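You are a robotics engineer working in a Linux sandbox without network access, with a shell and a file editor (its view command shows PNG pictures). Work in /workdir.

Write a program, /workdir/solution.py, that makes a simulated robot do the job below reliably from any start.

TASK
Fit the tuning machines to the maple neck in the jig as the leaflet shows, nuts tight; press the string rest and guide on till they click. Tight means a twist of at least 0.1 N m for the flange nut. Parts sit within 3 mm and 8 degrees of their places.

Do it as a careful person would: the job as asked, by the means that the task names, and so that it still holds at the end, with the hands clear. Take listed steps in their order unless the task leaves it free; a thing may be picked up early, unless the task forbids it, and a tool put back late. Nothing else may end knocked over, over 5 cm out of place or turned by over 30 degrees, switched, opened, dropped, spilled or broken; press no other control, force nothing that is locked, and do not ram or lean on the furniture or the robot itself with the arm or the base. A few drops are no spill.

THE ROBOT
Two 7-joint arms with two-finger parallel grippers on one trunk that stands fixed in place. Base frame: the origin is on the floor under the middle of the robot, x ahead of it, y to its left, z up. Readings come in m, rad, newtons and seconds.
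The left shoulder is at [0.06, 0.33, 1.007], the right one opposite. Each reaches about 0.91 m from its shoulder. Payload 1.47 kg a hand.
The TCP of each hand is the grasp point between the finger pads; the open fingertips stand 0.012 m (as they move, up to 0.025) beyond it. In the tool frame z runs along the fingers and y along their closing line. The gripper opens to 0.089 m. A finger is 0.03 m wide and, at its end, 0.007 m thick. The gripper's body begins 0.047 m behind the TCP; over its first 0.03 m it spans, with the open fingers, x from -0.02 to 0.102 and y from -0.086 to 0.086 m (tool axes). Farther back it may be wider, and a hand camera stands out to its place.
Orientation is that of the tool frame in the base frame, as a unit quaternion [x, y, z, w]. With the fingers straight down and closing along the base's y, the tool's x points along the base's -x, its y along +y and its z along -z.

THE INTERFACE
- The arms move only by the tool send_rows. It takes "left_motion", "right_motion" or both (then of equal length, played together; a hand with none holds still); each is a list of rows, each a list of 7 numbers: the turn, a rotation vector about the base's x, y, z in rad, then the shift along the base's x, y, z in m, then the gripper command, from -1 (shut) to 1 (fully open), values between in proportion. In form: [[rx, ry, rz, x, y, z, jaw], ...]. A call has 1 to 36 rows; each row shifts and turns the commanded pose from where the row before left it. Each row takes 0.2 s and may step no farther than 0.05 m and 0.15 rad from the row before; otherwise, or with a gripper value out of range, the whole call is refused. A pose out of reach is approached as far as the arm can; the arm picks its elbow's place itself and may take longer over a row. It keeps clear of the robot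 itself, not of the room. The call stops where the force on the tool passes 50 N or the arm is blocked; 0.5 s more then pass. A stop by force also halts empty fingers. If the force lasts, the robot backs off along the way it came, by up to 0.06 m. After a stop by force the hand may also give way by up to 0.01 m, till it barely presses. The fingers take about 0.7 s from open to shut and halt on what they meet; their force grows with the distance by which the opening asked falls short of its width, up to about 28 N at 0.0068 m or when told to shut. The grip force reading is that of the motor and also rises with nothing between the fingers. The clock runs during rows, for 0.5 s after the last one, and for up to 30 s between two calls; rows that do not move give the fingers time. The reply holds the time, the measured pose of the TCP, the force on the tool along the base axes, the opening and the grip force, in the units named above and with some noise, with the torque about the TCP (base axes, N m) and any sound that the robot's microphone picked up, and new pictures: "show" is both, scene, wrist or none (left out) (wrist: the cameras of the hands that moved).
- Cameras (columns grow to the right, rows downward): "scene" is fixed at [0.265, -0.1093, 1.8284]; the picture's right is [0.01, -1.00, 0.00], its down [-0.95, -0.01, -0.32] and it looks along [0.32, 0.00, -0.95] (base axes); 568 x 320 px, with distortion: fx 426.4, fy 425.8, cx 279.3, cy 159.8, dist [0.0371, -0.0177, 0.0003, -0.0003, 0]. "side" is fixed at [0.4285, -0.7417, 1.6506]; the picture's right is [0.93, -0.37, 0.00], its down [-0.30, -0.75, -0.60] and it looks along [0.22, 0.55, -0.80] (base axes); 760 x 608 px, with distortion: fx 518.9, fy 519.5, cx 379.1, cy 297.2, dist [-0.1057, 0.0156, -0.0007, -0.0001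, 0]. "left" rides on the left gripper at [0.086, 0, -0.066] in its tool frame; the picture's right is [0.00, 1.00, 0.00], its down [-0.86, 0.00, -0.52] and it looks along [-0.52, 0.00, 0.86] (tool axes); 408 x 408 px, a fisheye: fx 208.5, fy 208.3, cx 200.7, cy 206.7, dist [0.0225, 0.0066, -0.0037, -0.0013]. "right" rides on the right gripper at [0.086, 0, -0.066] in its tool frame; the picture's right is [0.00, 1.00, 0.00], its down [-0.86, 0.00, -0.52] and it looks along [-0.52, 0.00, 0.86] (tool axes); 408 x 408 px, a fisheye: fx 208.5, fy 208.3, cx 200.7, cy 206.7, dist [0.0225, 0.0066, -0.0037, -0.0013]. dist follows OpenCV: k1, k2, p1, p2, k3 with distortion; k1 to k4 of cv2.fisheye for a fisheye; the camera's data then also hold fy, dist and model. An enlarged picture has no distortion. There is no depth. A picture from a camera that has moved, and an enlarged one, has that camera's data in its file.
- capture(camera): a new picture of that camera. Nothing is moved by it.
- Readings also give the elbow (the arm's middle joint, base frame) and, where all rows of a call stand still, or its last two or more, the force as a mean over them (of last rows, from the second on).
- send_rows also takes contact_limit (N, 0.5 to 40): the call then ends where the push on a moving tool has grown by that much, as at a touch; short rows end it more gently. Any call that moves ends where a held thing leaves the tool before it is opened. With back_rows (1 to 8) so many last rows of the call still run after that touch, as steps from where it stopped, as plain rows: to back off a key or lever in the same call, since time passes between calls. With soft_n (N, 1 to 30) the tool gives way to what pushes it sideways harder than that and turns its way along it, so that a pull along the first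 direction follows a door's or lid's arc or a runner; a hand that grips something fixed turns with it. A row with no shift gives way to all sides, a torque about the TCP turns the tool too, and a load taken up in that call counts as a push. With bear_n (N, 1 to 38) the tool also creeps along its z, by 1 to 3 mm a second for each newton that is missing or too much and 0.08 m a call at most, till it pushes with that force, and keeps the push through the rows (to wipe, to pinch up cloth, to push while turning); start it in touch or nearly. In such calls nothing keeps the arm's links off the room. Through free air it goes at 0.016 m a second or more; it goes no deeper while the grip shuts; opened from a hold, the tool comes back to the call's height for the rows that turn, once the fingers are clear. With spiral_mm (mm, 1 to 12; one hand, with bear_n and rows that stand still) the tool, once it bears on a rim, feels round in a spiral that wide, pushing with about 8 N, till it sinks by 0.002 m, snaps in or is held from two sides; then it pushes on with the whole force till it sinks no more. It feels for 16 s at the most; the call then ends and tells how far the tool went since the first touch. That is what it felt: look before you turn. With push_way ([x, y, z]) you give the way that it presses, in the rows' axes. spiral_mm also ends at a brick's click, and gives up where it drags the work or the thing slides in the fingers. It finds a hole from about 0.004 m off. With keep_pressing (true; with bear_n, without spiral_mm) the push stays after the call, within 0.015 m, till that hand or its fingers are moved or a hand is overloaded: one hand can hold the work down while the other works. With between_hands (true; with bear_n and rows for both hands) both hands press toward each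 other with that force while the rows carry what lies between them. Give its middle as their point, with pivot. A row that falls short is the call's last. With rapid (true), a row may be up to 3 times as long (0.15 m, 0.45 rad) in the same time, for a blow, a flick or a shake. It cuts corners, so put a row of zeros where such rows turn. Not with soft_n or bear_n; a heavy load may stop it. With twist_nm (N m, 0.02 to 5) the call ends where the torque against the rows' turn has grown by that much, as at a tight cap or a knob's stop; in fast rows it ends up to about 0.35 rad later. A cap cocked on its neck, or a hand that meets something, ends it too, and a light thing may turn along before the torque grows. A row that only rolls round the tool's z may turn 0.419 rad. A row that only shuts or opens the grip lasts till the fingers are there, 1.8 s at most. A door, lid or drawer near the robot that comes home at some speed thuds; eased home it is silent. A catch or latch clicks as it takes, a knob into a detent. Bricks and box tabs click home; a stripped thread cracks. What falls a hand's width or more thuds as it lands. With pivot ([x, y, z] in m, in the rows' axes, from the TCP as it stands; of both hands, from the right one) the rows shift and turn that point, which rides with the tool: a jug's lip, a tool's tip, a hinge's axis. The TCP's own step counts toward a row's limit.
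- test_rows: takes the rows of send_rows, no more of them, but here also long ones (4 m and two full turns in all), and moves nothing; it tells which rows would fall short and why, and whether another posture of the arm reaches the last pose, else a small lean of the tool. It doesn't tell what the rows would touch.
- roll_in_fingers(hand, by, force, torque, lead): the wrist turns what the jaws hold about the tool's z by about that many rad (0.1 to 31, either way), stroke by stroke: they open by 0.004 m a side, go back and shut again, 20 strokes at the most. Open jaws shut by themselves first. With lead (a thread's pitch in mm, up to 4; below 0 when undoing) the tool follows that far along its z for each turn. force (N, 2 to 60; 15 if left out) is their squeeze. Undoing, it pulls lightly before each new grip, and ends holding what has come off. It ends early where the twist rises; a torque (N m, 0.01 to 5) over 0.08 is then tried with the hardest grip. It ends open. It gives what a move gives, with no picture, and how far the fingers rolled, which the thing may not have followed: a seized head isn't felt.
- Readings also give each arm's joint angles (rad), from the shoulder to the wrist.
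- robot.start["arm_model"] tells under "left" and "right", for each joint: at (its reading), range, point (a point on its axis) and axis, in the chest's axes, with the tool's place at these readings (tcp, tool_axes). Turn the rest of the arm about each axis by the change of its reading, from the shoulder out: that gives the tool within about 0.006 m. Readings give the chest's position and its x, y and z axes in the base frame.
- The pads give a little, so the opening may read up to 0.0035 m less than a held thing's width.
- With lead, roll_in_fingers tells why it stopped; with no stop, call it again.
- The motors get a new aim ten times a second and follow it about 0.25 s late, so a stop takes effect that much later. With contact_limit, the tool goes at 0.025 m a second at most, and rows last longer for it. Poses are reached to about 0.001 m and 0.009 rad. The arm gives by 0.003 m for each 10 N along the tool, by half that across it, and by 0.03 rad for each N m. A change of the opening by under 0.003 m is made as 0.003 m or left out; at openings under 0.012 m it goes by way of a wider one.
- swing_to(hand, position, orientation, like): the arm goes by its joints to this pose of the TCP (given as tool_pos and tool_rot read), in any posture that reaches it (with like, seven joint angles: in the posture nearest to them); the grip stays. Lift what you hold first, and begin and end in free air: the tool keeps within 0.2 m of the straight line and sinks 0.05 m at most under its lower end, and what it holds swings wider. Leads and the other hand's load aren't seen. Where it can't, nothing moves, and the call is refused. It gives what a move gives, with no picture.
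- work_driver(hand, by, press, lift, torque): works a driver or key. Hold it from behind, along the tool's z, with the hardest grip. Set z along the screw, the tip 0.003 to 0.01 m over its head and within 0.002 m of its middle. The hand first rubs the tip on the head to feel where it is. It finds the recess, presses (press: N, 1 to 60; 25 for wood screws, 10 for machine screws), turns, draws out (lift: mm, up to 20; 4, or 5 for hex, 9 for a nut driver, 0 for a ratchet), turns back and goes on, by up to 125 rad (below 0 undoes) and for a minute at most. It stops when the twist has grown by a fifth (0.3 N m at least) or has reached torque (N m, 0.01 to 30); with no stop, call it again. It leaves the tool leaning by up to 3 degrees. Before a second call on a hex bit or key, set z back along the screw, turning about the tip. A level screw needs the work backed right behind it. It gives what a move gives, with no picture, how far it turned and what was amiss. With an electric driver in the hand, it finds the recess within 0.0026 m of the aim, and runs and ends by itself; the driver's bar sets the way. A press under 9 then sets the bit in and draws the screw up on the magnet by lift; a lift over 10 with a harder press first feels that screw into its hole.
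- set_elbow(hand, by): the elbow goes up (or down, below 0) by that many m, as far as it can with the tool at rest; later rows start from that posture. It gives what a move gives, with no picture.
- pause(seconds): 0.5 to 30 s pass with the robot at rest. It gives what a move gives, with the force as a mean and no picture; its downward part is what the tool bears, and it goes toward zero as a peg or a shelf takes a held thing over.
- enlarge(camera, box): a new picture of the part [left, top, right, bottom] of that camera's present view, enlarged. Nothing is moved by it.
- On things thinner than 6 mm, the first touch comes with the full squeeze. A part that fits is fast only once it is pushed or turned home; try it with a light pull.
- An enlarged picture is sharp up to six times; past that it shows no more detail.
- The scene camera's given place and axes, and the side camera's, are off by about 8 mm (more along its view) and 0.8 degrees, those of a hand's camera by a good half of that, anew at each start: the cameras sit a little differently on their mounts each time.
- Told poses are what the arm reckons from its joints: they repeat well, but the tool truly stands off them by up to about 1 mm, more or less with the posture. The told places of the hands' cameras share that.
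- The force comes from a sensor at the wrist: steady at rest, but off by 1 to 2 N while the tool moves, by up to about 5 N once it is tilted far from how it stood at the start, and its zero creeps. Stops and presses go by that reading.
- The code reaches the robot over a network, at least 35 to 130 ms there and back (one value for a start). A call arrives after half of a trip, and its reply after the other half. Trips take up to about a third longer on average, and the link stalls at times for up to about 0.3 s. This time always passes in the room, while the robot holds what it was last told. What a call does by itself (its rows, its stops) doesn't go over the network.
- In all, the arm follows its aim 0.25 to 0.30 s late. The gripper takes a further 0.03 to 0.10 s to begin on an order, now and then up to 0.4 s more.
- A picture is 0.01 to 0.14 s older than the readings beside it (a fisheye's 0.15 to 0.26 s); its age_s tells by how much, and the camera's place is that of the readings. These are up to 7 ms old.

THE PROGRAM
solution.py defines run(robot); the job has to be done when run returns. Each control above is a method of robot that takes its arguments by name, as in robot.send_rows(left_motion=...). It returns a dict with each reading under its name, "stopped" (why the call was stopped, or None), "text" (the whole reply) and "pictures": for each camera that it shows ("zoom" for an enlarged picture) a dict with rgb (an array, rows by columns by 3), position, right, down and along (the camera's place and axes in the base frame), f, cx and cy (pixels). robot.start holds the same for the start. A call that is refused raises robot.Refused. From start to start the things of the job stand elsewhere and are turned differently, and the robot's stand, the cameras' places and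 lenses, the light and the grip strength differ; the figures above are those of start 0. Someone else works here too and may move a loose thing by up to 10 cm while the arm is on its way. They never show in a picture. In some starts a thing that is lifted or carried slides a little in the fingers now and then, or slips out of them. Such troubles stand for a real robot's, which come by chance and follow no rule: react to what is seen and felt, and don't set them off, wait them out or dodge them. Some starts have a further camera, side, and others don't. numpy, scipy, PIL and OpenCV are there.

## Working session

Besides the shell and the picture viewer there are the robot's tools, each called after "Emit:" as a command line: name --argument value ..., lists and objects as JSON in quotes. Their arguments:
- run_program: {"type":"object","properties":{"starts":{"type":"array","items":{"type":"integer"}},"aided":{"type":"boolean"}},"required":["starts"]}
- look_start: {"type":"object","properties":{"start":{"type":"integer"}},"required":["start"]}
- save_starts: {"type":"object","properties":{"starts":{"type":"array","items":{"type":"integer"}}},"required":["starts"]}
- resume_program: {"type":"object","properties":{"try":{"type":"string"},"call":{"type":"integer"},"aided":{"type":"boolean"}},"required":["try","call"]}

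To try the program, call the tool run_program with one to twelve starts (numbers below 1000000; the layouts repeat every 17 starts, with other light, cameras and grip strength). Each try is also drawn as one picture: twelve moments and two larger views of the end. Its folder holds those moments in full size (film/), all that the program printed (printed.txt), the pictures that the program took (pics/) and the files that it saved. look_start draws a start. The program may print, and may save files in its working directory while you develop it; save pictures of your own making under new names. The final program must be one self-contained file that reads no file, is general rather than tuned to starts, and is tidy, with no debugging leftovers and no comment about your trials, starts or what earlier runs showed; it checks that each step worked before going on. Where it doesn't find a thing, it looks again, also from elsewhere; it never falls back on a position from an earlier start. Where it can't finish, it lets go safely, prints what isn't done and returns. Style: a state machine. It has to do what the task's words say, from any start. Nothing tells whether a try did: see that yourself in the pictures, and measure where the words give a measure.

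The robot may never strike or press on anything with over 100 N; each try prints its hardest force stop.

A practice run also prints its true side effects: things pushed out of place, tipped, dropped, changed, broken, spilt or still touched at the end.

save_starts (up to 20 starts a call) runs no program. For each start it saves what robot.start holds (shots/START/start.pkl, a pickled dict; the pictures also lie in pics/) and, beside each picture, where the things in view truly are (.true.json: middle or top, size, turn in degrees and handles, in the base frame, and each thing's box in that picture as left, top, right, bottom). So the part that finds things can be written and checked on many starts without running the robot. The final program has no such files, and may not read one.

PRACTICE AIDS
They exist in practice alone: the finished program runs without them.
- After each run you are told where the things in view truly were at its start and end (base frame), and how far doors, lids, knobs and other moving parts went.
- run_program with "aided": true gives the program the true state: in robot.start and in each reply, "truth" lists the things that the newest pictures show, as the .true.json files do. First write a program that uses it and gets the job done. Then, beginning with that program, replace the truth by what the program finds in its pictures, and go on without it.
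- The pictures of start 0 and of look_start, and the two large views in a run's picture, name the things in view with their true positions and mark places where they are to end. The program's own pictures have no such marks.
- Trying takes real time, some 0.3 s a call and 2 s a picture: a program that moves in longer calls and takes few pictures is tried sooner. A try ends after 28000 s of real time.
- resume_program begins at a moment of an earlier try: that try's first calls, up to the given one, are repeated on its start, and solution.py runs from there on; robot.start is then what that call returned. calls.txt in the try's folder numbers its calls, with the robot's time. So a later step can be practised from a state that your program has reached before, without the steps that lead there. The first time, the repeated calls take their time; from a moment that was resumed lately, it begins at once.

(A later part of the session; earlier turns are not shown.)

```bash
cd /workdir; cat src/30_arm.py src/45_spanner.py src/dbg.py
```

```text
# ---------------------------------------------------------------- arms

FULL_OPENING = 0.089
DOWNWARD = [0.0, 0.0, -1.0]


def righted(tool):
    """The same pose, but with the fingers straight down if they lean far."""
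    return tool if tool.tilt > 145.0 else Pose(tool.p, pointing(tool.yaw))


class Arm:
    """One arm with its gripper and its camera; held is a kind of part and the tool's pose in that part's frame."""

    def __init__(self, robot, side):
        self.robot, self.side, self.reading = robot, side, robot.start
        self.shoulder = np.array(robot.start['chest position']) + robot.start['arm_model'][side]['point'][0]
        self.outward = np.sign(self.shoulder[1])
        self.lens = Lens(robot.start['pictures'][side])
        self.mount = CAMERA_MOUNT
        self.held, self.clicked = None, False
        self.aim = self.pose
        self.jaw = float(np.clip(2 * self.opening / FULL_OPENING - 1, -1, 1))

    # ---- readings

    def read(self, name):
        return np.array(self.reading[f'{self.side}_{name}'], float)

    @property
    def pose(self):
        return Pose(self.read('tool_pos'), Rotation.from_quat(self.read('tool_rot')).as_matrix())

    @property
    def opening(self):
        return float(self.read('width'))

    def call(self, control, **arguments):
        """Uses one of the robot's controls, minding clicks and slips; returns why it was stopped, if it was."""
        self.reading = getattr(self.robot, control)(**arguments)
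        self.clicked |= 'snap' in str(self.reading.get('heard'))
        stopped = self.reading['stopped'] or ''
        if self.held and ('left the tool' in stopped or self.opening < 0.4 * self.held[0].width):
            name, self.held, self.aim = self.held[0].name, None, self.pose
            raise Trouble(f'the {name} has slipped out of the fingers')
        return stopped

    # ---- reach

    def wrist(self, pose):
        """The way from the shoulder to the wrist with the tool at that pose."""
        return pose.p - 0.247 * pose.R[:, 2] - self.shoulder

    def slack(self, pose):
        """How much farther out the arm could still reach than to that pose."""
        wrist = self.wrist(pose)
        along = wrist @ pose.R[:, 2]
        return 0.647 - np.hypot(along, np.sqrt(max(wrist @ wrist - along ** 2, 0.0)) - 0.076)

    def facing(self, point):
        """The tool's yaw over that point with the last joint in the middle of its range."""
        return heading(point - self.shoulder) + 180.0

    def winding(self, pose):
        """How far the last joint stands from the middle of its range at that pose, in degrees."""
        return wrap(pose.yaw - self.facing(pose.p))

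    def reaches(self, pose):
        """Whether the arm gets there with some slack, and without swinging its elbow out near the shoulder."""
        least = np.interp(norm(self.wrist(pose)[:2]), (0.22, 0.27, 0.36), (60.0, -20.0, -155.0))
        return self.slack(pose) > 6 * MM and least < self.outward * self.winding(pose) < 155.0

    def clearance(self, pose, opening, points):
        """How near the hand at that pose comes to the points, up to 1 cm."""
        local = pose.inverse()(points[norm(points - pose.p) < (0.15 if pose.tilt > 145.0 else 0.3)])
        return min((local @ planes[:, :3].T + planes[:, 3]).max(1).min(initial=0.01) for planes in hand_planes(opening))

    # ---- moves

    def send(self, poses, hold=0, **options):
        """Plays the poses as rows; tells whether a stop ended them early."""
        poses = list(poses)
        poses += [poses[-1] if poses else self.aim] * hold
        for first in range(0, len(poses), 36):
            path = [self.aim] + poses[first:first + 36]
            rows = [[*rotvec(b.R @ a.R.T).tolist(), *(b.p - a.p).tolist(), self.jaw] for a, b in zip(path, path[1:])]
            stopped = self.call('send_rows', **{f'{self.side}_motion': rows}, **options)
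            if "row's line" in stopped:
                way = (path[-1].p - path[0].p) / max(norm(path[-1].p - path[0].p), 1e-9)
                self.aim = path[0].shifted(way * (way @ (self.pose.p - path[0].p)))
            else:
                self.aim = self.pose if stopped else path[-1]
            if stopped:
                return True
        return False

    def trim(self):
        """At rest in free air: draws the reckoned aim toward where the tool really stands."""
        miss = np.r_[self.pose.p - self.aim.p, rotvec(self.pose.R @ self.aim.R.T)]
        self.aim = self.aim.twisted(miss * (1.0 if norm(miss[:3]) > 1.5 * MM or norm(miss[3:]) > 0.025 else 0.4))

    def path(self, start, goal, step=0.04):
        """Poses along a straight line; the tool turns the way round that the last joint allows."""
        spin = wrap(goal.yaw - start.yaw)
        if abs(spin) > 25.0:
            now = self.winding(start)
            if angle_between(start.R, self.aim.R) < 1.0:
                joint = self.outward * np.degrees(self.read('joint angles')[6])
                now = joint + wrap(now - joint)
            spin += 360.0 * round((self.winding(goal) - now - spin) / 360.0)
        lean = rotvec(start.R.T @ turn('z', -spin) @ goal.R)
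        count = np.ceil(max(norm(goal.p - start.p) / step, (abs(np.radians(spin)) + norm(lean)) / 0.145) - 1e-6)
        return [Pose(start.p + t * (goal.p - start.p),
                     turn('z', t * spin) @ start.R @ Rotation.from_rotvec(t * lean).as_matrix())
                for t in np.arange(1, count + 1) / max(count, 1)]

    def go(self, *goals, step=0.04):
        """Moves through free air by way of the goals and comes to rest."""
        poses = []
        for goal in goals:
            poses += self.path(poses[-1] if poses else self.aim, goal, step)
        if self.send(poses, hold=4):
            raise Trouble(f'the {self.side} arm was stopped on its way')
        self.trim()

    def travel(self, goal, height):
        """Goes to the goal by way of that height."""
        first, last = (pose.raised(max(0.0, height - pose.p[2])) for pose in (self.aim, goal))
        self.go(first, righted(first), righted(last), last, goal)

    def swing(self, goal):
        """Goes by the joints to a goal in free air, which also brings the arm back to its usual posture."""
        posture = np.radians([-self.outward * heading(goal.p - self.shoulder), -15, 0, 125, 0, 70, 0])
        try:
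            self.call('swing_to', hand=self.side, position=goal.p.tolist(),
                      orientation=Rotation.from_matrix(goal.R).as_quat().tolist(), like=posture.tolist())
            self.aim = goal
            self.trim()
        except self.robot.Refused:
            self.go(goal)

    def settle(self, goal, within=0.4 * MM):
        """Brings the tool to rest within that distance, sideways, of the goal."""
        self.go(goal)
        for _ in range(3):
            miss = self.pose.p - goal.p
            if norm(miss[:2]) < within and abs(miss[2]) < 2 * within:
                return
            self.go(goal.raised(2 * MM), goal)

    def rise(self, by):
        """Draws the tool straight up, from where it really stands."""
        self.aim = Pose(self.pose.p, self.aim.R)
        self.go(self.aim.raised(min(by, 8 * MM)), self.aim.raised(by), step=0.015)

    # ---- touching

    def touch(self, goal, force=3.0, slow=8 * MM, hold=0):
        """Moves toward the goal, over the last stretch slowly; tells whether something was met on the way."""
        way = self.aim.p - goal.p
        poses = self.path(self.aim, goal.shifted(way * slow / norm(way)), 5 * MM) if norm(way) > slow else []
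        return self.send(poses + self.path(poses[-1] if poses else self.aim, goal, 1.5 * MM), hold, contact_limit=force)

    def feel_in(self, goal, within):
        """Lowers what is held to the goal, feeling round for the hole if it lands on a rim; tells whether it is in."""
        self.touch(goal.raised(-2 * MM), slow=12 * MM)
        log('down', (self.pose.p - goal.p) * 1e3, self.read('force'))
        if self.pose.p[2] - goal.p[2] > within:
            self.send([], hold=3, bear_n=7, spiral_mm=2.5, push_way=DOWNWARD)
            log('spiral', (self.pose.p - goal.p) * 1e3, self.read('force'), (self.reading['stopped'] or '')[28:70])
        return self.pose.p[2] - goal.p[2] < within

    def press(self, forces):
        """Bears down with each of the forces in turn till something clicks; tells whether it has."""
        for force in forces:
            if not self.clicked:
                self.send([], hold=6, bear_n=force, soft_n=2, push_way=DOWNWARD)
                log('press', force, self.pose.p * 1e3, self.read('force'))
        return self.clicked

    def grip(self, opening):
        """Drives the jaws to that opening, or onto what lies between them, and returns the opening reached."""
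        self.jaw = float(np.clip(2 * opening / FULL_OPENING - 1, -1, 1))
        self.send([], hold=2)
        return self.opening

    def release(self):
        opening, self.held = self.held[0].opening, None
        self.grip(opening)

    # ---- looking

    def look(self, point=None, radius=0.0):
        """A whole picture, or one enlarged to that radius about a point."""
        if point is None:
            data = self.robot.capture(camera=self.side)['pictures'][self.side]
        else:
            camera = self.pose @ self.mount
            half = int(np.clip(self.lens.f[0] * radius / norm(point - camera.p), 34, 130))
            x, y = np.clip(self.lens.project(camera.inverse()(point)), half, self.lens.size - half).astype(int).tolist()
            data = self.robot.enlarge(camera=self.side, box=[x - half, y - half, x + half, y + half])['pictures']['zoom']
        return View(data, self.read('tool_pos'), self.mount, self.opening)

    def viewpoint(self, point, distance, angle, winding=0.0):
        """The tool's pose from which the camera sees a point that many degrees off the tool's axis."""
        R, a = pointing(self.facing(point) + winding), np.radians(angle)
        return Pose(point - R @ (self.mount.p + distance * np.array([-np.sin(a), 0.0, np.cos(a)])), R)


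# ---------------------------------------------------------------- turning a nut

THREAD_PITCH = 1 * MM
STROKES = (0, 240), (6, 120), (10, 60), (14, 60), (18, 60), (24, 60)    # the tool's pitch and its turn, in degrees


class Spanner:
    """A hand that screws a nut down to its seat stroke by stroke, leaning where it must to reach."""

    def __init__(self, arm, nut, seat):
        self.arm, self.nut, self.seat = arm, nut, seat
        self.middle = arm.facing(nut.pose.p)
        self.idle = []
        for self.pitch, self.span in STROKES:
            self.hold = NUTS.hold(0, self.pitch).raised(0.0 if self.pitch else 0.5 * MM)
            ends = [self.at(self.middle + side * (self.span / 2 + 30)).raised(24 * MM) for side in (-1, 1)]
            if min(map(arm.slack, ends)) > 4 * MM:
                break

    @property
    def gap(self):
        return self.nut.pose.p[2] - self.seat

    @property
    def yaw(self):
        return self.middle + wrap(self.arm.aim.yaw - self.middle)

    @property
    def start(self):
        """The yaw, across two flats, at which the next stroke begins."""
        limit = self.middle + self.span / 2
        return limit + wrap(self.nut.pose.yaw + 30 - limit, 60)

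    def at(self, yaw):
        return upright(self.nut.pose.p, yaw) @ self.hold

    def arc(self, end, fast):
        """The poses that turn the tool about the nut's axis to that yaw."""
        count = int(np.ceil(np.radians(abs(end - self.yaw)) / (0.41 if fast and not self.pitch else 0.14)))
        poses = [self.at(yaw) for yaw in np.linspace(self.yaw, end, count + 1)[1:]]
        return poses if self.pitch else [Pose(self.arm.aim.p, pose.R) for pose in poses]

    def twist(self):
        """The last reading of the torque about the nut's axis."""
        lever = self.arm.pose.p - self.nut.pose.p
        return (self.arm.read('wrist_torque') + np.cross(lever, self.arm.read('force')))[2]

    def twists(self, count):
        """So many readings of that torque, at rest."""
        readings = []
        for _ in range(count):
            self.arm.call('pause', seconds=0.5)
            readings.append(self.twist())
        log('twists', np.array(readings) * 100)
        return readings

    def engage(self):
        """Brings the open jaws down round the nut."""
        self.arm.go(self.at(self.start).raised(0.02))
        if self.arm.touch(self.at(self.start), 5.0):
            raise Trouble('the fingers do not get round the nut')
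        self.arm.settle(self.at(self.start))
        self.idle = self.twists(5)

    def strain(self):
        """Turns on by small steps; tells whether the twist has come to well over what is asked."""
        idle = np.mean(self.idle[-8:])
        for _ in range(15):
            self.arm.send([self.at(self.yaw - 2.0)], hold=2)
            if self.twist() - idle > 0.155 and np.mean(self.twists(5)) - idle > 0.125:
                log('tight', 'idle', idle * 100, 'gap', self.gap * 1e3, 'width', self.arm.opening * 1e3)
                return True
        log('not tight', (self.twist() - idle) * 100, self.gap * 1e3)
        return False

    def stroke(self):
        """Goes back for a new grip, turns the nut and lets go; tells whether it has come tight."""
        arm, start = self.arm, self.start
        arm.send(self.arc(start, fast=True) + [self.at(start)], hold=1)
        self.idle.append(self.twist())
        if not 13 * MM < arm.grip(0.0) < 17 * MM:
            raise Trouble('the nut is not between the fingers')
        tight = arm.send(self.arc(start - self.span, fast=self.gap > 1.5 * MM), twist_nm=0.08) and self.strain()
        arm.grip(NUTS.opening)
        sunk = min(self.gap, (start - self.yaw) / 360 * THREAD_PITCH)
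        self.nut.pose = upright(self.nut.pose.p - sunk * UP, self.yaw - 30)
        return tight

    def tighten(self):
        self.engage()
        for _ in range(round((self.gap / THREAD_PITCH + 2) * 360 / self.span)):
            if self.stroke():
                break
        else:
            raise Trouble('the nut does not come tight')
        if self.gap > 1.5 * MM:
            raise Trouble('the nut jams before it is down')
        self.arm.rise(0.03)


# ---- development aids (not part of the final program)
import pickle, time
from PIL import Image
np.set_printoptions(precision=4, suppress=True, linewidth=170)
Pose.__repr__ = lambda s: '<%s yaw %.1f tilt %.1f>' % ((s.p * 1e3).round(1).tolist(), wrap(s.yaw), s.tilt)
_N = [0]
_view_init = View.__init__
def _vi(s, data, tcp, mount, opening):
    _view_init(s, data, tcp, mount, opening)
    if not globals().get('OFFLINE'):
        _N[0] += 1; s.n = _N[0]
        pickle.dump(({k: v for k, v in data.items() if k != 'rgb'}, tcp, mount.p, mount.R, opening), open('v%03d.pkl' % s.n, 'wb'))
        Image.fromarray(data['rgb']).save('v%03d.jpg' % s.n, quality=97, subsampling=0)
View.__init__ = _vi
def load(run, n, start='*'):
    import glob
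    f = glob.glob('/workdir/runs/%03d_start%s/v%03d.pkl' % (run, start, n))[0]
    data, tcp, p, R, o = pickle.load(open(f, 'rb')); data['rgb'] = np.array(Image.open(f[:-4] + '.jpg'))
    v = View(data, tcp, Pose(p, R), o); v.n = n
    return v
def overlay(view, *fits, sc=1.5):
    im = cv2.resize((np.clip(view.rgb / 255., 0, 1) ** 0.7 * 255).astype(np.uint8), None, fx=sc, fy=sc, interpolation=cv2.INTER_CUBIC)
    for shape, pose in fits:
        for u in view.project(view.edges(shape, pose)[1]):
            cv2.circle(im, tuple(((u + .5) * sc * 16 - 8).astype(int).tolist()), 14, (255, 0, 255), -1, cv2.LINE_AA, 4)
    return im
def show(view, *fits):
    Image.fromarray(overlay(view, *fits)).save('o%03d.jpg' % view.n, quality=90)
def rep(a, t=''):
    r = a.reading
    extra = [l for l in r['text'].split('\n') if not l.startswith(('left', 'right', 'chest', 'clock'))]
    print(t, 't%.0f' % r['clock'], a.pose.__repr__().split(' tilt')[0], 'F', a.read('force').tolist(), 'T', a.read('wrist_torque').tolist(), 'w %.1f' % (a.opening * 1e3), a.read('gripper_force'), '|'.join(extra)[:TEXT], flush=True)
TEXT = 60
def resumed(robot):
    if 'left' not in robot.start['pictures'] or 'right' not in robot.start['pictures']:
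        robot.start['pictures'] = {k: robot.capture(camera=k)['pictures'][k] for k in ('left', 'right')}

_CLOCK = [0.0]
_CALLS = [0]
def log(*a):
    line = ' '.join(map(str, ['%4.0f c%d v%d' % (_CLOCK[0], _CALLS[0], _N[0]), *[('%.2f' % x if isinstance(x, (float, np.floating)) else x.round(1).tolist() if isinstance(x, np.ndarray) else x) for x in a]]))
    if globals().get('OFFLINE'): print(line); return
    open('log.txt', 'a').write(line + '\n')
    if a[0] in ('ELBOW',): print(line[:90], flush=True)
class _Robot:
    def __init__(s, r): s._r = r; s.start = r.start; s.Refused = r.Refused
    def __getattr__(s, name):
        def call(**k):
            r = getattr(s._r, name)(**k); _CALLS[0] += 1; _CLOCK[0] = r.get('clock', _CLOCK[0])
            if r.get('left_elbow', [0, 0])[1] > 0.41 and _CALLS[0] > 8: log('ELBOW', r['left_elbow'])
            if r.get('heard'): log('heard', r['heard'])
            if r.get('stopped') and not any(x in k for x in ('contact_limit', 'twist_nm', 'spiral_mm')): log('stopped', r['stopped'])
            elif r.get('stopped') and ' 50' in r['stopped']: log('stopped', r['stopped'])
            if 'truth' in r and r.get('pictures'): open('truth.txt', 'a').write('%d %s\n' % (_CALLS[0], [(t['name'][:6], t['centre'], t['yaw'], t['tilt']) for t in r['truth']]))
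            return r
        return call
_STATE = {}
_job_init = Job.__init__
_KINDS = [TUNERS, NUTS, RESTS, FLAT_RESTS, GUIDES, NECKS]
def _dump(job):
    def conv(v):
        if isinstance(v, Pose): return ('P', v.p, v.R)
        if isinstance(v, Kind): return ('K', _KINDS.index(v))
        if isinstance(v, Part): return ('T', conv(v.kind), conv(v.pose), id(v))
        if isinstance(v, View): return ('W', v.n)
        if isinstance(v, (list, tuple)): return ('L', [conv(x) for x in v])
        if callable(v): return ('M', v.__name__)
        return ('V', v)
    return {**{k: conv(v) for k, v in vars(job).items() if not isinstance(v, Arm) and k != 'troubles'},
            **{(a.side, k): conv(getattr(a, k)) for a in (job.left, job.right) for k in ('mount', 'aim', 'jaw', 'held')}}
def _restore(job, d, views={}):
    parts = {}
    def back(v):
        if v[0] == 'P': return Pose(v[1], v[2])
        if v[0] == 'K': return _KINDS[v[1]]
        if v[0] == 'T': return parts.setdefault(v[3], Part(back(v[1]), back(v[2])))
        if v[0] == 'L': return [back(x) for x in v[1]]
        if v[0] == 'M': return getattr(job, v[1])
        if v[0] == 'W':
            import io
            (data, tcp, p, R, o), jpg = pickle.loads(views[v[1]][0]), views[v[1]][1]
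            data['rgb'] = np.array(Image.open(io.BytesIO(jpg)))
            return View(data, tcp, Pose(p, R), o)
        return v[1]
    for k, v in d.items():
        setattr(getattr(job, k[0]), k[1], back(v)) if isinstance(k, tuple) else setattr(job, k, back(v))
_log = log
def log(*a):
    if a[0] == 'STATE' and _STATE.get('job'): pickle.dump((a[1], _dump(_STATE['job'])), open('s%04d.pkl' % _CALLS[0], 'wb'))
    _log(*a)
RESUME = None
def run(robot):
    robot = _Robot(robot)
    if RESUME:
        import base64
        resumed(robot)
    job = _STATE['job'] = Job(robot)
    if RESUME:
        name, d, views = pickle.loads(base64.b64decode(RESUME[1])); _restore(job, d, views); _CALLS[0] += RESUME[0]
        job.run(getattr(job, name))
    else:
        job.run(job.find_work)
```

```bash
cd /workdir; cat src/40_bench.py
```

```text
# ---------------------------------------------------------------- the bench

JIG_BESIDE_NECK = Pose(vec(133, 0, -11))
BOARD_UNDER_JIG = Pose(vec(-55, -100, -15))
VANTAGES = vec(0, 335), vec(45, 290), vec(-10, 380)
ANY_YAW = range(0, 360, 15)
CARRYING_HEIGHT, PASSING_HEIGHT = 0.11, 0.095
STEEPEST_PITCH = 68.0


class Bench:
    """What is known of the things on the bench, and the moves that find, fetch and put down loose parts."""

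    def __init__(self, robot):
        self.left, self.right = Arm(robot, 'left'), Arm(robot, 'right')
        self.neck = self.jig = self.board = None
        self.loose, self.fitted = [], []
        self.doubted, self.blocked = [], []
        self.reference, self.vain_searches = [], 0

    # ---- getting about

    def travel(self, arm, goal):
        arm.travel(goal, self.jig.p[2] + (CARRYING_HEIGHT if arm.held else PASSING_HEIGHT))

    def descend(self, arm, goal):
        """Travels to above the goal and comes down to it, feeling for anything in the way."""
        self.travel(arm, goal.raised(np.clip(self.jig.p[2] + PASSING_HEIGHT - goal.p[2], 0.0, 0.05)))
        if arm.touch(goal, 5.0, 3 * MM, hold=2):
            self.blocked.append(goal)
            log('blocked', (arm.pose.p - goal.p) * 1e3, arm.read('force'))
            raise Trouble(f'something is in the way of the {arm.side} hand')

    def retire(self, arm, goal):
        """Goes half of the way to a goal high above the bench and swings the rest."""
        if norm(goal.p - arm.pose.p) > 5 * MM or angle_between(goal.R, arm.pose.R) > 3.0:
            start = arm.aim.raised(max(0.0, self.jig.p[2] + CARRYING_HEIGHT - arm.aim.p[2]))
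            poses = arm.path(righted(start), goal) or [goal]
            self.travel(arm, poses[len(poses) // 2])
            arm.swing(goal)

    def park(self, arm):
        self.retire(arm, Pose(arm.shoulder + vec(340, 0, 80), pointing(180)))

    def use(self, arm):
        """Gets the other arm out of this one's way."""
        self.park(self.right if arm is self.left else self.left)
        return arm

    def hand_for(self, pose):
        """The left arm if it reaches the pose with ease, else whichever reaches it better."""
        return self.use(max(self.left, self.right, key=lambda arm: min(arm.slack(pose.raised(0.04)), 12 * MM)))

    # ---- choosing a hold

    def fixtures(self):
        return (HEADSTOCK, self.neck), (PLATE, self.jig), (BOARD, self.board)

    def obstacles(self, but=None):
        return np.concatenate([pose(shape.points) for shape, pose in self.fixtures()]
                              + [part.points[::3] for part in self.loose + self.fitted if part is not but])

    def effort(self, arm, kind, tool, points):
        """How awkward it is for the arm to open its jaws at that pose; infinite if it cannot."""
        if not (arm.reaches(tool) and arm.reaches(tool.raised(self.jig.p[2] + CARRYING_HEIGHT - tool.p[2]))):
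            return np.inf
        room = arm.clearance(tool, kind.opening, points) - 0.6 * MM
        if room <= 0.0:
            return np.inf
        corners = (self.board.inverse() @ tool)(np.concatenate(hand_solids(kind.opening)))
        overhang = (corners - BOARD_HALF)[corners[:, 2] < 0.06, :2].max(initial=0.025) - 0.025
        setbacks = sum(norm(tool.p - pose.p) < 3 * MM and angle_between(tool.R, pose.R) < 6.0 for pose in self.blocked)
        return (arm.winding(tool) / 110) ** 2 + 2 * MM / room + overhang / (3 * MM) + 3 * setbacks

    def bound_for(self, arm, part, holds, places):
        """Those holds with which the arm can set the part on one of the places, with that effort added."""
        points = self.obstacles(but=part)
        holds = [(hold, cost + min(self.effort(arm, part.kind, place @ hold, points) for place in places))
                 for hold, cost in holds]
        return [(hold, cost) for hold, cost in holds if cost < np.inf]

    def choose(self, arm, part, holds):
        """The least effort with which the arm takes the part, and the hold for that."""
        best, points = (np.inf, None), self.obstacles(but=None if part.toppled else part)
        for hold, cost in sorted(holds, key=lambda way: way[1]):
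            if cost < best[0]:
                cost += self.effort(arm, part.kind, part.pose @ hold, points)
                best = (cost, hold) if cost < best[0] else best
        return best

    def handiest(self, arm, places):
        """That one of the places on which the arm most easily sets what it holds."""
        (kind, hold), points = arm.held, self.obstacles()
        return min(places, key=lambda place: self.effort(arm, kind, place @ hold, points))

    # ---- looking for parts

    def missing(self, kind):
        """How many parts of that kind are neither fitted nor known to lie about."""
        return kind.count - sum(part.kind in kind.guises for part in self.fitted + self.loose)

    def doubts(self, kind, spot):
        """How often a part of that kind has been sought at that spot in vain."""
        return sum(name == kind.name and norm((spot - other)[:2]) < 8 * MM for name, other in self.doubted)

    def look_out(self, vantage):
        """Brings the left hand's camera high over a point of the board."""
        self.retire(self.use(self.left), self.left.viewpoint(self.board(vantage), 0.30, 8))

    def overview(self):
        """Two whole pictures that between them show the loose parts, the nests and the table round them."""
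        self.look_out(VANTAGES[0])
        first = self.left.look()
        self.left.go(self.left.viewpoint(self.board(VANTAGES[0]), 0.30, 8, 90))
        return [first, self.left.look()]

    def survey(self):
        """Looks over the end of the board where the loose parts lie; those that have fallen over are kept in mind."""
        self.look_out(VANTAGES[self.vain_searches % len(VANTAGES)])
        survey = Survey([self.left.look(self.board(vec(x, y)), 0.097) for x in (-75, 75) for y in (260, 410)], self.board)
        self.loose = [part for part in self.loose if part.toppled and self.doubts(part.kind, part.pose.p) < 2]
        for part in self.loose:
            survey.claim(part)
        for kind in TUNERS, NUTS, RESTS, GUIDES:
            refuted = [spot for name, spot in self.doubted if name == kind.name and self.doubts(kind, spot) > 1]
            self.loose += survey.find(kind, self.missing(kind) * (3 if kind is GUIDES else 1), refuted)
        log('survey', [sum(p.kind is k for p in self.loose) for k in (TUNERS, NUTS, RESTS, FLAT_RESTS, GUIDES)])
        return survey

    def landing(self, view, point):
        """Where the line of sight through a point meets the headstock, the jig, the board or the table."""
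        for shape, pose in self.fixtures():
            spot = view.cast(point, pose.p[2])
            if (np.abs(pose.inverse()(spot) - shape.solids[0].mean(0)) < np.ptp(shape.solids[0], axis=0) / 2)[:2].all():
                return spot
        return view.cast(point, self.board.p[2] - BOARD_THICKNESS)

    def look_down(self, kind, spot):
        """The best fit, in a picture from above, of a part that stands or lies in any way near a spot."""
        arm = self.use(self.left)
        poses = [arm.viewpoint(spot, 0.2, angle) for angle in (5, 15, -5, 25, -15, 35)]
        if not any(map(arm.reaches, poses)):
            return Part(kind, upright(spot), 0.0)
        self.travel(arm, next(filter(arm.reaches, poses)))
        view = arm.look(spot, kind.radius + 40 * MM).without(*[part.placed for part in self.loose + self.fitted])
        seen = identify(view, kind, self.landing(view, spot))
        ground = self.landing(view, seen.pose(seen.kind.middle))
        if abs(ground[2] - seen.points[:, 2].min()) > 4 * MM:
            seen = identify(view, kind, ground)
        log('look down', seen.kind.name, seen.merit, self.board.inverse() @ seen.pose)
        show(view, seen.placed)
        return seen

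    def look_closely(self, arm, part):
        """What a picture from close by makes of a standing part."""
        yaw = arm.facing(part.pose.p) - part.pose.yaw
        hovers = [part.pose.raised(0.05) @ part.kind.hold(yaw, pitch) for pitch in (0, 10, 20, -10, -20, 30)]
        self.travel(self.use(arm), next((pose for pose in hovers if arm.reaches(pose.raised(0.03))), hovers[-1]))
        view = arm.look(part.pose(part.kind.middle), part.kind.radius + 14 * MM)
        seen = inspect(view, part, self.board)
        log('inspect', seen.kind.name, 'flat' * (seen.kind is FLAT_RESTS), part.merit, seen.merit, self.board.inverse() @ seen.pose)
        show(view, seen.placed)
        return seen

    def confirm(self, arm, part):
        """Makes sure of a part and its pose: from close by, and from above if it has fallen over or there is a doubt."""
        seen = Part(part.kind, part.pose, 0.0) if part.toppled else self.look_closely(arm, part)
        self.loose = [other for other in self.loose if other is not part and norm(other.pose.p - seen.pose.p) > 14 * MM]
        if not seen.sure or self.doubts(part.kind, part.pose.p):
            seen = max(seen, self.look_down(part.kind, part.pose(part.kind.middle)), key=lambda fit: fit.merit)
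        if not seen.sure:
            self.doubted += [(part.kind.name, part.pose.p)] * 2
            raise Trouble(f'the {part.kind.name} is not where it seemed to be')
        self.loose.append(seen)
        return seen

    def hunt(self, kind, survey):
        """Looks for a stray part wherever the bench has changed, and where the survey showed something like one."""
        known, changed = [part.placed for part in self.loose + self.fitted], []
        for before, after in zip(self.reference, self.overview()):
            changed += [(size, self.landing(after, spot))
                        for size, spot in changes(before, after.without(*known), self.board)]
        spots = [spot for _, spot in sorted(changed, key=lambda change: -change[0])]
        log('hunt', [(size, (self.board.inverse()(spot) * 1e3).round().tolist()) for size, spot in changed])
        for spot in spots + [part.pose.p for part in survey.find(kind, 3, strictness=0.5)]:
            if self.doubts(kind, spot) < 2:
                seen = self.look_down(kind, spot)
                if seen.sure and self.doubts(kind, seen.pose.p) < 3:
                    self.loose.append(seen)
                    return seen
                self.doubted += [(kind.name, spot)] * 2
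        return None

    def pick_out(self, kind, effort=lambda part: 0.0):
        """Surveys the loose parts and returns the handiest of that kind; fallen ones wait till the mat is clearer."""
        def rank(part):
            return 100 if part.toppled else min(effort(part), 20.0) - 8 * part.merit + 30 * self.doubts(kind, part.pose.p)

        survey = self.survey()
        stray = self.hunt(kind, survey) if self.missing(kind) > 0 else None
        if stray and not stray.toppled:
            return stray
        parts = [part for part in self.loose if part.kind in kind.guises]
        if not parts:
            self.doubted, self.vain_searches = [], self.vain_searches + 1
            raise Trouble(f'no {kind.name} is to be seen')
        return self.confirm(self.left, min(parts, key=rank))

    # ---- handling parts

    def take(self, arm, part, hold):
        """Grips the part and lifts it a little."""
        self.doubted.append((part.kind.name, part.pose.p))
        if hold is None:
            raise Trouble(f'the {part.kind.name} cannot be got at')
        kind, tool = part.kind, part.pose @ hold
        self.use(arm).grip(kind.opening)
        self.descend(arm, tool)
        if norm(arm.pose.p - tool.p) > 0.8 * MM:
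            arm.settle(tool, 0.6 * MM)
        width = arm.grip(0.0)
        log('take', kind.name, 'width', width * 1e3, 'winding', arm.winding(tool), 'lean', 180 - tool.tilt, 'miss', (arm.pose.p - tool.p) * 1e3)
        if not -3 * MM < width - kind.width < 4.5 * MM:
            raise Trouble(f'the {kind.name} is not between the fingers')
        miss = part.pose.inverse()(arm.pose.p) - hold.p
        arm.held = kind, hold.shifted(miss - hold.R[:, 1] * (miss @ hold.R[:, 1]))
        self.doubted.pop()
        self.loose.remove(part)
        arm.rise(0.02)

    def put_down(self, arm, places=None):
        """Sets what the arm holds on a free spot of the mat; places gives a spot's poses for it, with their costs."""
        (kind, hold), points = self.use(arm).held, self.obstacles()

        def as_held(spot):
            turns = [turn('z', yaw) if hold.tilt > 140.0 else pointing(yaw) @ hold.R.T for yaw in ANY_YAW]
            return [(kind.resting(spot, R), 0.0) for R in turns]

        tall = points[points[:, 2] > self.board.p[2] + 2 * MM]
        spots = [self.board(vec(x, y)) for x in range(-100, 101, 20) for y in range(225, 431, 20)]
        spots.sort(key=lambda spot: 0.1 * norm(spot - arm.pose.p)
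                   - min(norm((tall - spot)[:, :2]).min(), kind.radius + 25 * MM))
        for spot in spots:
            options = [(cost + self.effort(arm, kind, place @ hold, points), place)
                       for place, cost in (places or as_held)(spot)
                       if norm((tall - place(kind.middle))[:, :2]).min() > 0.9 * kind.radius]
            effort, place = min(options, key=lambda option: option[0], default=(np.inf, None))
            if effort < np.inf:
                break
        else:
            raise Trouble(f'there is no room to put the {kind.name} down')
        goal = place @ hold
        self.travel(arm, goal.raised(0.045))
        arm.touch(goal.raised(-4 * MM), slow=30 * MM)
        log('put down', kind.name, self.board.inverse() @ place, (arm.pose.p - goal.p) * 1e3)
        if arm.pose.p[2] - goal.p[2] > 30 * MM:
            self.blocked.append(goal)
            raise Trouble(f'the {kind.name} does not come down on the mat')
        arm.release()
        arm.rise(0.05)
        self.loose.append(Part(kind, place))
        return place

    def places_for(self, taker, holds):
        """A function that gives the upright poses on a spot, each with the taker's effort for its best hold there."""
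        def cost(place):
            return min((cost + (taker.winding(place @ hold) / 110) ** 2 for hold, cost in holds
                        if taker.reaches((place @ hold).raised(0.04)) and taker.slack(place @ hold) > 0.025), default=np.inf)

        return lambda spot: [(upright(spot, yaw), cost(upright(spot, yaw))) for yaw in ANY_YAW]

    def shift(self, part, taker, holds):
        """Moves a part with the left hand from where it is awkward to get to a better spot."""
        (beyond, out), yaws = beyond_edge(self.board, part.pose.p), ANY_YAW
        if part.kind in RESTS.guises:
            part.kind, yaws = FLAT_RESTS, (90, 270)
        elif part.kind is NUTS and part.pose.p[2] < self.board.p[2] - MM and beyond < 15 * MM:
            part.pose = upright([*part.pose(vec(z=4.5))[:2], self.board.p[2] - BOARD_THICKNESS], part.pose.yaw)
            yaws = [heading(out) - part.pose.yaw + yaw for yaw in (0, 180)]
        _, hold = self.choose(self.left, part, part.kind.holds(yaws, offsets=(-12, -10, -8, 8, 10, 12)))
        self.take(self.left, part, hold)
        self.put_down(self.left, self.places_for(taker, holds))

    def stand_up(self, part):
        """Takes a fallen part across its axis and tips it onto its foot, or else turns it so that it can be."""
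        kind, arm, axis = part.kind, self.left, part.pose.R[:, 2]
        inverted = axis[2] < -0.95
        waist = np.r_[part.pose(kind.waist * UP)[:2], part.points[:, 2].min() + finger_reach(kind.width) + 1.5 * MM]
        holds = [(part.pose.inverse() @ Pose(waist, pointing(yaw + (way > 0) * 180)) @ Pose(vec(way * offset)),
                  offset / 2 + 30 * (way < 0))
                 for yaw in (ANY_YAW if inverted else [heading(axis)]) for way in (1, -1) for offset in (11, 14, 17)]
        _, hold = self.choose(arm, part, holds)
        self.take(arm, part, hold)

        def tipped(spot):
            return [(kind.resting(spot, pointing(arm.facing(spot), STEEPEST_PITCH) @ hold.R.T), 0.0)]

        def turned(spot):
            return [(kind.resting(spot, pointing(arm.facing(spot) + way) @ hold.R.T), 0.0) for way in (-90, 90)]

        self.put_down(arm, tipped if inverted or hold.R[2, 0] > 0.0 else turned)

    def fetch(self, arm, part, holds, places=()):
        """Takes a part up with a hold that suits one of the places; tells if it has, or has only made it easier to get."""
        kind = part.kind
        holds = self.bound_for(arm, part, holds, places) if places else holds
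        if not holds:
            raise Trouble(f'the place of the {kind.name} is out of reach')
        if part.toppled:
            self.stand_up(part)
            return False
        effort, hold = self.choose(arm, part, holds)
        log('fetch', kind.name, 'effort', effort, 'least', min(cost for _, cost in holds))
        off_mat = abs(part.pose.p[2] - self.board.p[2]) > MM or part.pose.tilt > 5.0
        if off_mat or effort > min(cost for _, cost in holds) + 9.0:
            self.shift(part, arm, holds)
            return False
        if arm is self.right:
            part = self.confirm(arm, part)
            _, hold = self.choose(arm, part, holds if part.kind is kind else [])
        self.take(arm, part, hold)
        return True

    def present(self, arm, place, height, radius):
        """Brings the held part that high over its place and corrects the hold by a close picture, which it returns."""
        kind, hold = arm.held
        self.descend(arm, (place @ hold).raised(height))
        tool = Pose(arm.pose.p, (place @ hold).R)
        expected = tool @ hold.inverse()
        view = arm.look((expected(kind.middle) + place(kind.middle)) / 2, radius)
        seen, merit = locate(view, kind.shape, [expected], 2.5 * MM, kind.freedom)
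        log('held', kind.name, merit, expected.inverse() @ seen, 'width', arm.opening * 1e3)
        show(view, (kind.shape, seen))
        if merit < 0.35:
            raise Trouble(f'the {kind.name} has shifted in the fingers')
        arm.held = kind, seen.inverse() @ tool
        return view.behind((kind.shape, seen))
```

```bash
cd /workdir; sed -n 1,290p src/50_job.py
```

```text
# ---------------------------------------------------------------- the job

NECK_ON_JIG = Pose(vec(z=26))
NECK_OVER_JIG = 73 * MM
NECK_HOLD = Pose(vec(0, -240, 14.2), pointing(-90))
HEEL_HOLD = Pose(vec(0, -430, 22), pointing(-90))
CRADLE_PLACE = Pose(vec(0, -500, 0))
PIN_PLACE = Pose(vec(0, -66.3, 0))
SLOT_PLACE = Pose(vec(0, -97.8, 6))
FLAT_IN_UPRIGHT = Pose(vec(0, -2.8, 5.8), [[-1, 0, 0], [0, 0, 1], [0, 1, 0]])
LOOSE_NUT_HEIGHT = 6 * MM
PATIENCE = 40


def fingertips(point, yaw):
    """The tool's pose with the shut fingers' tips on a point."""
    return Pose(point + finger_reach(0.0) * UP, pointing(yaw))


class Job(Bench):
    """The state machine: each state is a method that returns the next one, or raises Trouble."""

    def __init__(self, robot):
        super().__init__(robot)
        self.troubles = Trouble, robot.Refused
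        self.empty_nests, self.bare_posts, self.loose_nuts = list(range(6)), list(range(6)), []
        self.neck_fitted = self.rest_fitted = self.guide_fitted = False
        self.neck_home, self.rest_top, self.rest_turns = None, None, 0
        self.resume = None

    # ---- finding the work

    def glimpses(self):
        """Whole pictures from both hands: first from where they are, then from other places."""
        yield from (self.left.look(), self.right.look())
        for x, yaw in itertools.product((0.45, 0.55), (180, 120, 240)):
            self.right.go(Pose([x, -0.15, 1.1], pointing(yaw)))
            yield self.right.look()

    def find_work(self):
        for view in self.glimpses():
            match, guess = find_headstock(view, np.arange(0.69, 0.88, 0.03))
            if match < 0.25:
                continue
            self.jig = guess @ JIG_BESIDE_NECK
            self.use(self.left).go(self.left.viewpoint(guess.p, 0.22, 10))
            match, self.neck = find_headstock(self.left.look(guess.p, 0.085), guess.p[2] + np.arange(-0.04, 0.041, 0.01))
            if match > 0.5:
                return self.calibrate_left
        raise Trouble('the neck is nowhere to be seen')

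    def calibrate(self, arm):
        """Finds where the arm's camera really sits, by the holes seen from all round and a touch on the jig."""
        sightings = []
        for winding, distance, angle in ((-120, 0.13, 10), (-60, 0.17, 30), (0, 0.13, 10), (0, 0.17, 30),
                                         (60, 0.13, 10), (120, 0.17, 30)):
            self.travel(arm, arm.viewpoint(self.neck.p, distance, angle, winding))
            view = arm.look(self.neck.p, 0.065)
            seen, merit = fit_holes(view, self.neck, 16 * MM)
            if merit > 0.5:
                sightings.append((view, seen))
        if len(sightings) < 5:
            raise Trouble('the holes do not show clearly')
        arm.mount, neck, miss = fit_mount(sightings, CAMERA_MOUNT, self.neck)
        if miss > 0.4 * MM:
            raise Trouble('the sightings of the holes disagree')
        jig = neck @ JIG_BESIDE_NECK
        spot = max((fingertips(jig(vec(x, y)), jig.yaw + 180) for x, y in ((-40, 70), (-30, -110))), key=arm.slack)
        arm.grip(0.0)
        self.travel(arm, spot.raised(22 * MM))
        if not arm.touch(spot.raised(-22 * MM), slow=44 * MM):
            raise Trouble("the jig's plate is not where it should be")
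        error = arm.pose.p[2] - spot.p[2]
        arm.rise(0.05)
        arm.mount, self.neck, self.jig = arm.mount.raised(-error), neck.raised(error), jig.raised(error)
        log('calibrated', arm.side, (arm.mount.p - CAMERA_MOUNT.p) * 1e3, 'miss', miss * 1e3, 'n', len(sightings), self.neck, 'error', error * 1e3)

    def calibrate_left(self):
        self.calibrate(self.use(self.left))
        return self.calibrate_right

    def calibrate_right(self):
        self.calibrate(self.use(self.right))
        return self.find_jig

    def find_jig(self):
        self.see_nests(self.look_at_nests(), 20 * MM)
        self.board, self.neck_home = self.jig @ BOARD_UNDER_JIG, self.neck
        self.reference = self.overview()
        return self.take_tuner

    def farthest(self, indices):
        """That one of the nests, or posts, which lies farthest from the left shoulder."""
        return max(indices, key=lambda index: norm(self.nest(index).p - self.left.shoulder))

    # ---- the tuners

    def nest(self, index):
        return self.jig @ upright(POSTS[index] * MM, -90 * np.sign(POSTS[index][0]))

    def look_at_nests(self, winding=0.0):
        arm, point = self.use(self.left), self.jig(vec(z=15))
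        self.travel(arm, arm.viewpoint(point, 0.19, 22, winding))
        return arm.look(point, 0.072)

    def see_nests(self, view, radius):
        """Takes the jig's place from a picture of the nests."""
        jig, merit = locate(view.behind(*[part.placed for part in self.fitted]), NESTS, [self.jig], radius, PLANAR)
        log('nests', merit, self.jig.inverse() @ jig)
        show(view, (NESTS, jig))
        if merit < 0.4:
            raise Trouble('the nests do not show clearly')
        self.jig = upright(jig.p, self.jig.yaw + 0.3 * wrap(jig.yaw - self.jig.yaw))

    def take_tuner(self):
        arm, places = self.left, [self.nest(self.farthest(self.empty_nests))]
        holds = TUNERS.holds(range(-190, 11, 10))
        part = self.pick_out(TUNERS, lambda part: self.choose(arm, part, self.bound_for(arm, part, holds, places))[0])
        return self.seat_tuner if self.fetch(arm, part, holds, places) else self.take_tuner

    def seat_tuner(self):
        arm, index = self.left, self.farthest(self.empty_nests)
        for _ in range(2):
            self.present(arm, self.nest(index), 12 * MM, 38 * MM)
            self.see_nests(arm.look(self.jig.p, 0.06).behind((TUNER, arm.pose @ arm.held[1].inverse())), 3 * MM)
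            goal = self.nest(index) @ arm.held[1]
            arm.settle(goal.raised(8 * MM))
            if arm.feel_in(goal, 2.5 * MM):
                arm.release()
                self.empty_nests.remove(index)
                self.fitted.append(Part(TUNERS, self.nest(index)))
                arm.rise(0.04)
                return self.check_nests
            arm.rise(0.02)
        raise Trouble('the tuner does not go into its nest')

    def seated(self, view, index):
        """Whether the picture shows a tuner sitting in that nest."""
        nest = self.nest(index)
        others = [part.placed for part in self.fitted if norm(part.pose.p - nest.p) > 0.02]
        seen, merit = locate(view.behind(*others), TUNER, [nest], 3 * MM, PLANAR)
        log('  seated', index, merit, nest.inverse() @ seen)
        return merit > 0.45 and norm(seen.p - nest.p) < 2 * MM and angle_between(seen.R, nest.R) < 6.0

    def check_nests(self):
        unseen = [index for index in range(6) if index not in self.empty_nests]
        for winding in 0, 60, -60:
            view = self.look_at_nests(winding)
            self.see_nests(view, 6 * MM)
            unseen = [index for index in unseen if not self.seated(view, index)]
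            if not unseen:
                break
        self.empty_nests += unseen
        self.fitted = [Part(TUNERS, self.nest(index)) for index in range(6) if index not in self.empty_nests]
        return self.take_tuner if self.empty_nests else self.sight_jig

    # ---- the neck

    def sight_jig(self):
        """Takes the jig's direction from the far end of its plate."""
        arm, cradle = self.use(self.right), self.jig @ CRADLE_PLACE
        self.travel(arm, arm.viewpoint(cradle.p, 0.22, 15))
        view = arm.look(cradle.p, 0.095)
        seen, merit = locate(view, PLATE_END, [cradle], 15 * MM, SLIDING)
        log('plate end', merit, cradle.inverse() @ seen, heading(self.jig.p - seen.p) - 90.0)
        show(view, (PLATE_END, seen))
        if merit > 0.5:
            self.jig = upright(self.jig.p, heading(self.jig.p - seen.p) - 90.0)
        return self.take_neck

    def watch(self, point):
        """Brings the left hand's camera over a point, high enough for the neck to pass under it."""
        self.travel(self.left, self.left.viewpoint(np.r_[point[:2], self.jig.p[2]], 0.23, 5))

    def track_neck(self, expected):
        """The neck's pose as the left hand's camera sees it, near where it is expected."""
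        view = self.left.look(expected.p, 0.06)
        neck, merit = locate(view, HOLES, [expected.raised(z * MM) for z in (0, -4, 4, -8, -14, -20)], 6 * MM, FREE)
        log('track', merit, self.jig.inverse() @ neck, rotvec(neck.R) * 57.3, self.right.read('force'))
        show(view, (HOLES, neck))
        if merit < 0.5:
            raise Trouble('the neck is not where it should be')
        return neck

    def find_neck(self):
        """Looks whether the neck still lies where it did, and else where it does."""
        self.watch(self.neck.p)
        match, guess = find_headstock(self.left.look(self.neck.p, 0.12), self.neck.p[2] + np.arange(-0.02, 0.021, 0.01))
        if match < 0.25:
            raise Trouble('the neck is nowhere to be seen')
        seen, merit = fit_holes(self.left.look(guess.p, 0.06), guess, 8 * MM)
        log('neck', match, merit, self.neck.inverse() @ seen)
        if merit < 0.5:
            raise Trouble('the holes do not show clearly')
        if norm(seen.p - self.neck.p) > 4 * MM or angle_between(seen.R, self.neck.R) > 2.0:
            self.neck = seen

    def grip_neck(self):
        arm, tool = self.right, self.neck @ NECK_HOLD
        arm.grip(NECKS.opening)
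        self.descend(arm, tool)
        width = arm.grip(0.0)
        log('neck width', width * 1e3, (arm.pose.p - tool.p) * 1e3, arm.pose.yaw - tool.yaw)
        if abs(width - NECKS.width) > 3 * MM:
            raise Trouble('the neck is not between the fingers')
        arm.held = NECKS, NECK_HOLD

    def lift_neck(self):
        arm = self.right
        arm.go(arm.aim.raised(0.012), step=0.006)
        arm.go(Pose([*arm.aim.p[:2], (self.jig @ arm.held[1]).p[2] + NECK_OVER_JIG], arm.aim.R), step=0.012)

    def steer_neck(self, height):
        """The tool's pose that brings the held neck, as a picture shows it now, that high over the jig."""
        arm, goal = self.right, self.jig.raised(height)
        seen = self.track_neck(arm.pose @ arm.held[1].inverse())
        arm.held = NECKS, seen.inverse() @ arm.pose
        if angle_between(seen.R, goal.R) > 1.5:
            return goal @ arm.held[1]
        return Pose(arm.pose.p + goal.p - seen.p, arm.aim.R)

    def take_neck(self):
        self.use(self.left)
        self.find_neck()
        self.grip_neck()
        self.lift_neck()
        self.right.go(self.steer_neck(NECK_OVER_JIG), step=0.02)
        return self.lower_neck

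    def lower_neck(self):
        arm = self.right
        self.watch(self.jig.p)
        for height in 66, 64:
            arm.settle(self.steer_neck(height * MM))
        for height in 56, 48, 40:
            if arm.touch(self.steer_neck(height * MM), 12.0, hold=3):
                raise Trouble('the neck does not go over the posts')
        seat = Pose([*arm.pose.p[:2], (self.jig @ NECK_ON_JIG @ arm.held[1]).p[2]], arm.aim.R)
        arm.touch(seat.raised(-1 * MM), 12.0, 20 * MM, hold=2)
        log('neck down', (arm.pose.p - seat.p) * 1e3, arm.read('force'))
        if arm.pose.p[2] - seat.p[2] > 8 * MM:
            raise Trouble('the neck does not come down over the posts')
        arm.release()
        self.neck = self.jig @ NECK_ON_JIG
        arm.rise(0.05)
        return self.centre_heel

    def centre_heel(self):
        """Shuts the jaws on the neck near its heel, which brings that to the middle of the cradle."""
        arm, tool = self.use(self.right), self.neck @ HEEL_HOLD
        arm.grip(0.076)
        self.descend(arm, tool)
        width = arm.grip(0.0)
        log('heel', width * 1e3, (arm.pose.p - tool.p) * 1e3, arm.read('force'))
        arm.grip(0.076)
        arm.rise(0.04)
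        return self.check_neck

    def check_neck(self):
        """Feels whether the fretboard has come down at both ends; if not, the neck is taken off again."""
        arm, highest = self.use(self.right), 0.0
        arm.grip(0.0)
        for y in -470, -150:
            spot = fingertips(self.neck(vec(0, y, 11)), 180)
            self.travel(arm, spot.raised(0.022))
            arm.touch(spot.raised(-4 * MM), slow=26 * MM)
            log('fretboard at', y, (arm.pose.p - spot.p) * 1e3)
            highest = max(highest, arm.pose.p[2] - spot.p[2])
            arm.rise(0.02)
        if highest > 2 * MM:
            self.grip_neck()
            self.put_neck_back()
            return self.check_nests
        self.neck_fitted, self.reference = True, self.overview()
        return self.take_nut

    def put_neck_back(self):
        """Lays the held neck beside the jig again."""
        arm, home = self.right, self.neck_home @ self.right.held[1]
        self.lift_neck()
        arm.go(Pose([*home.p[:2], arm.aim.p[2]], home.R), step=0.02)
        arm.touch(home.raised(-2 * MM), 10.0, 20 * MM)
        arm.release()
        self.neck = self.neck_home
        arm.rise(0.05)

    # ---- the nuts

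    def post(self, index):
        return self.neck @ Pose(POSTS[index] * MM)
```

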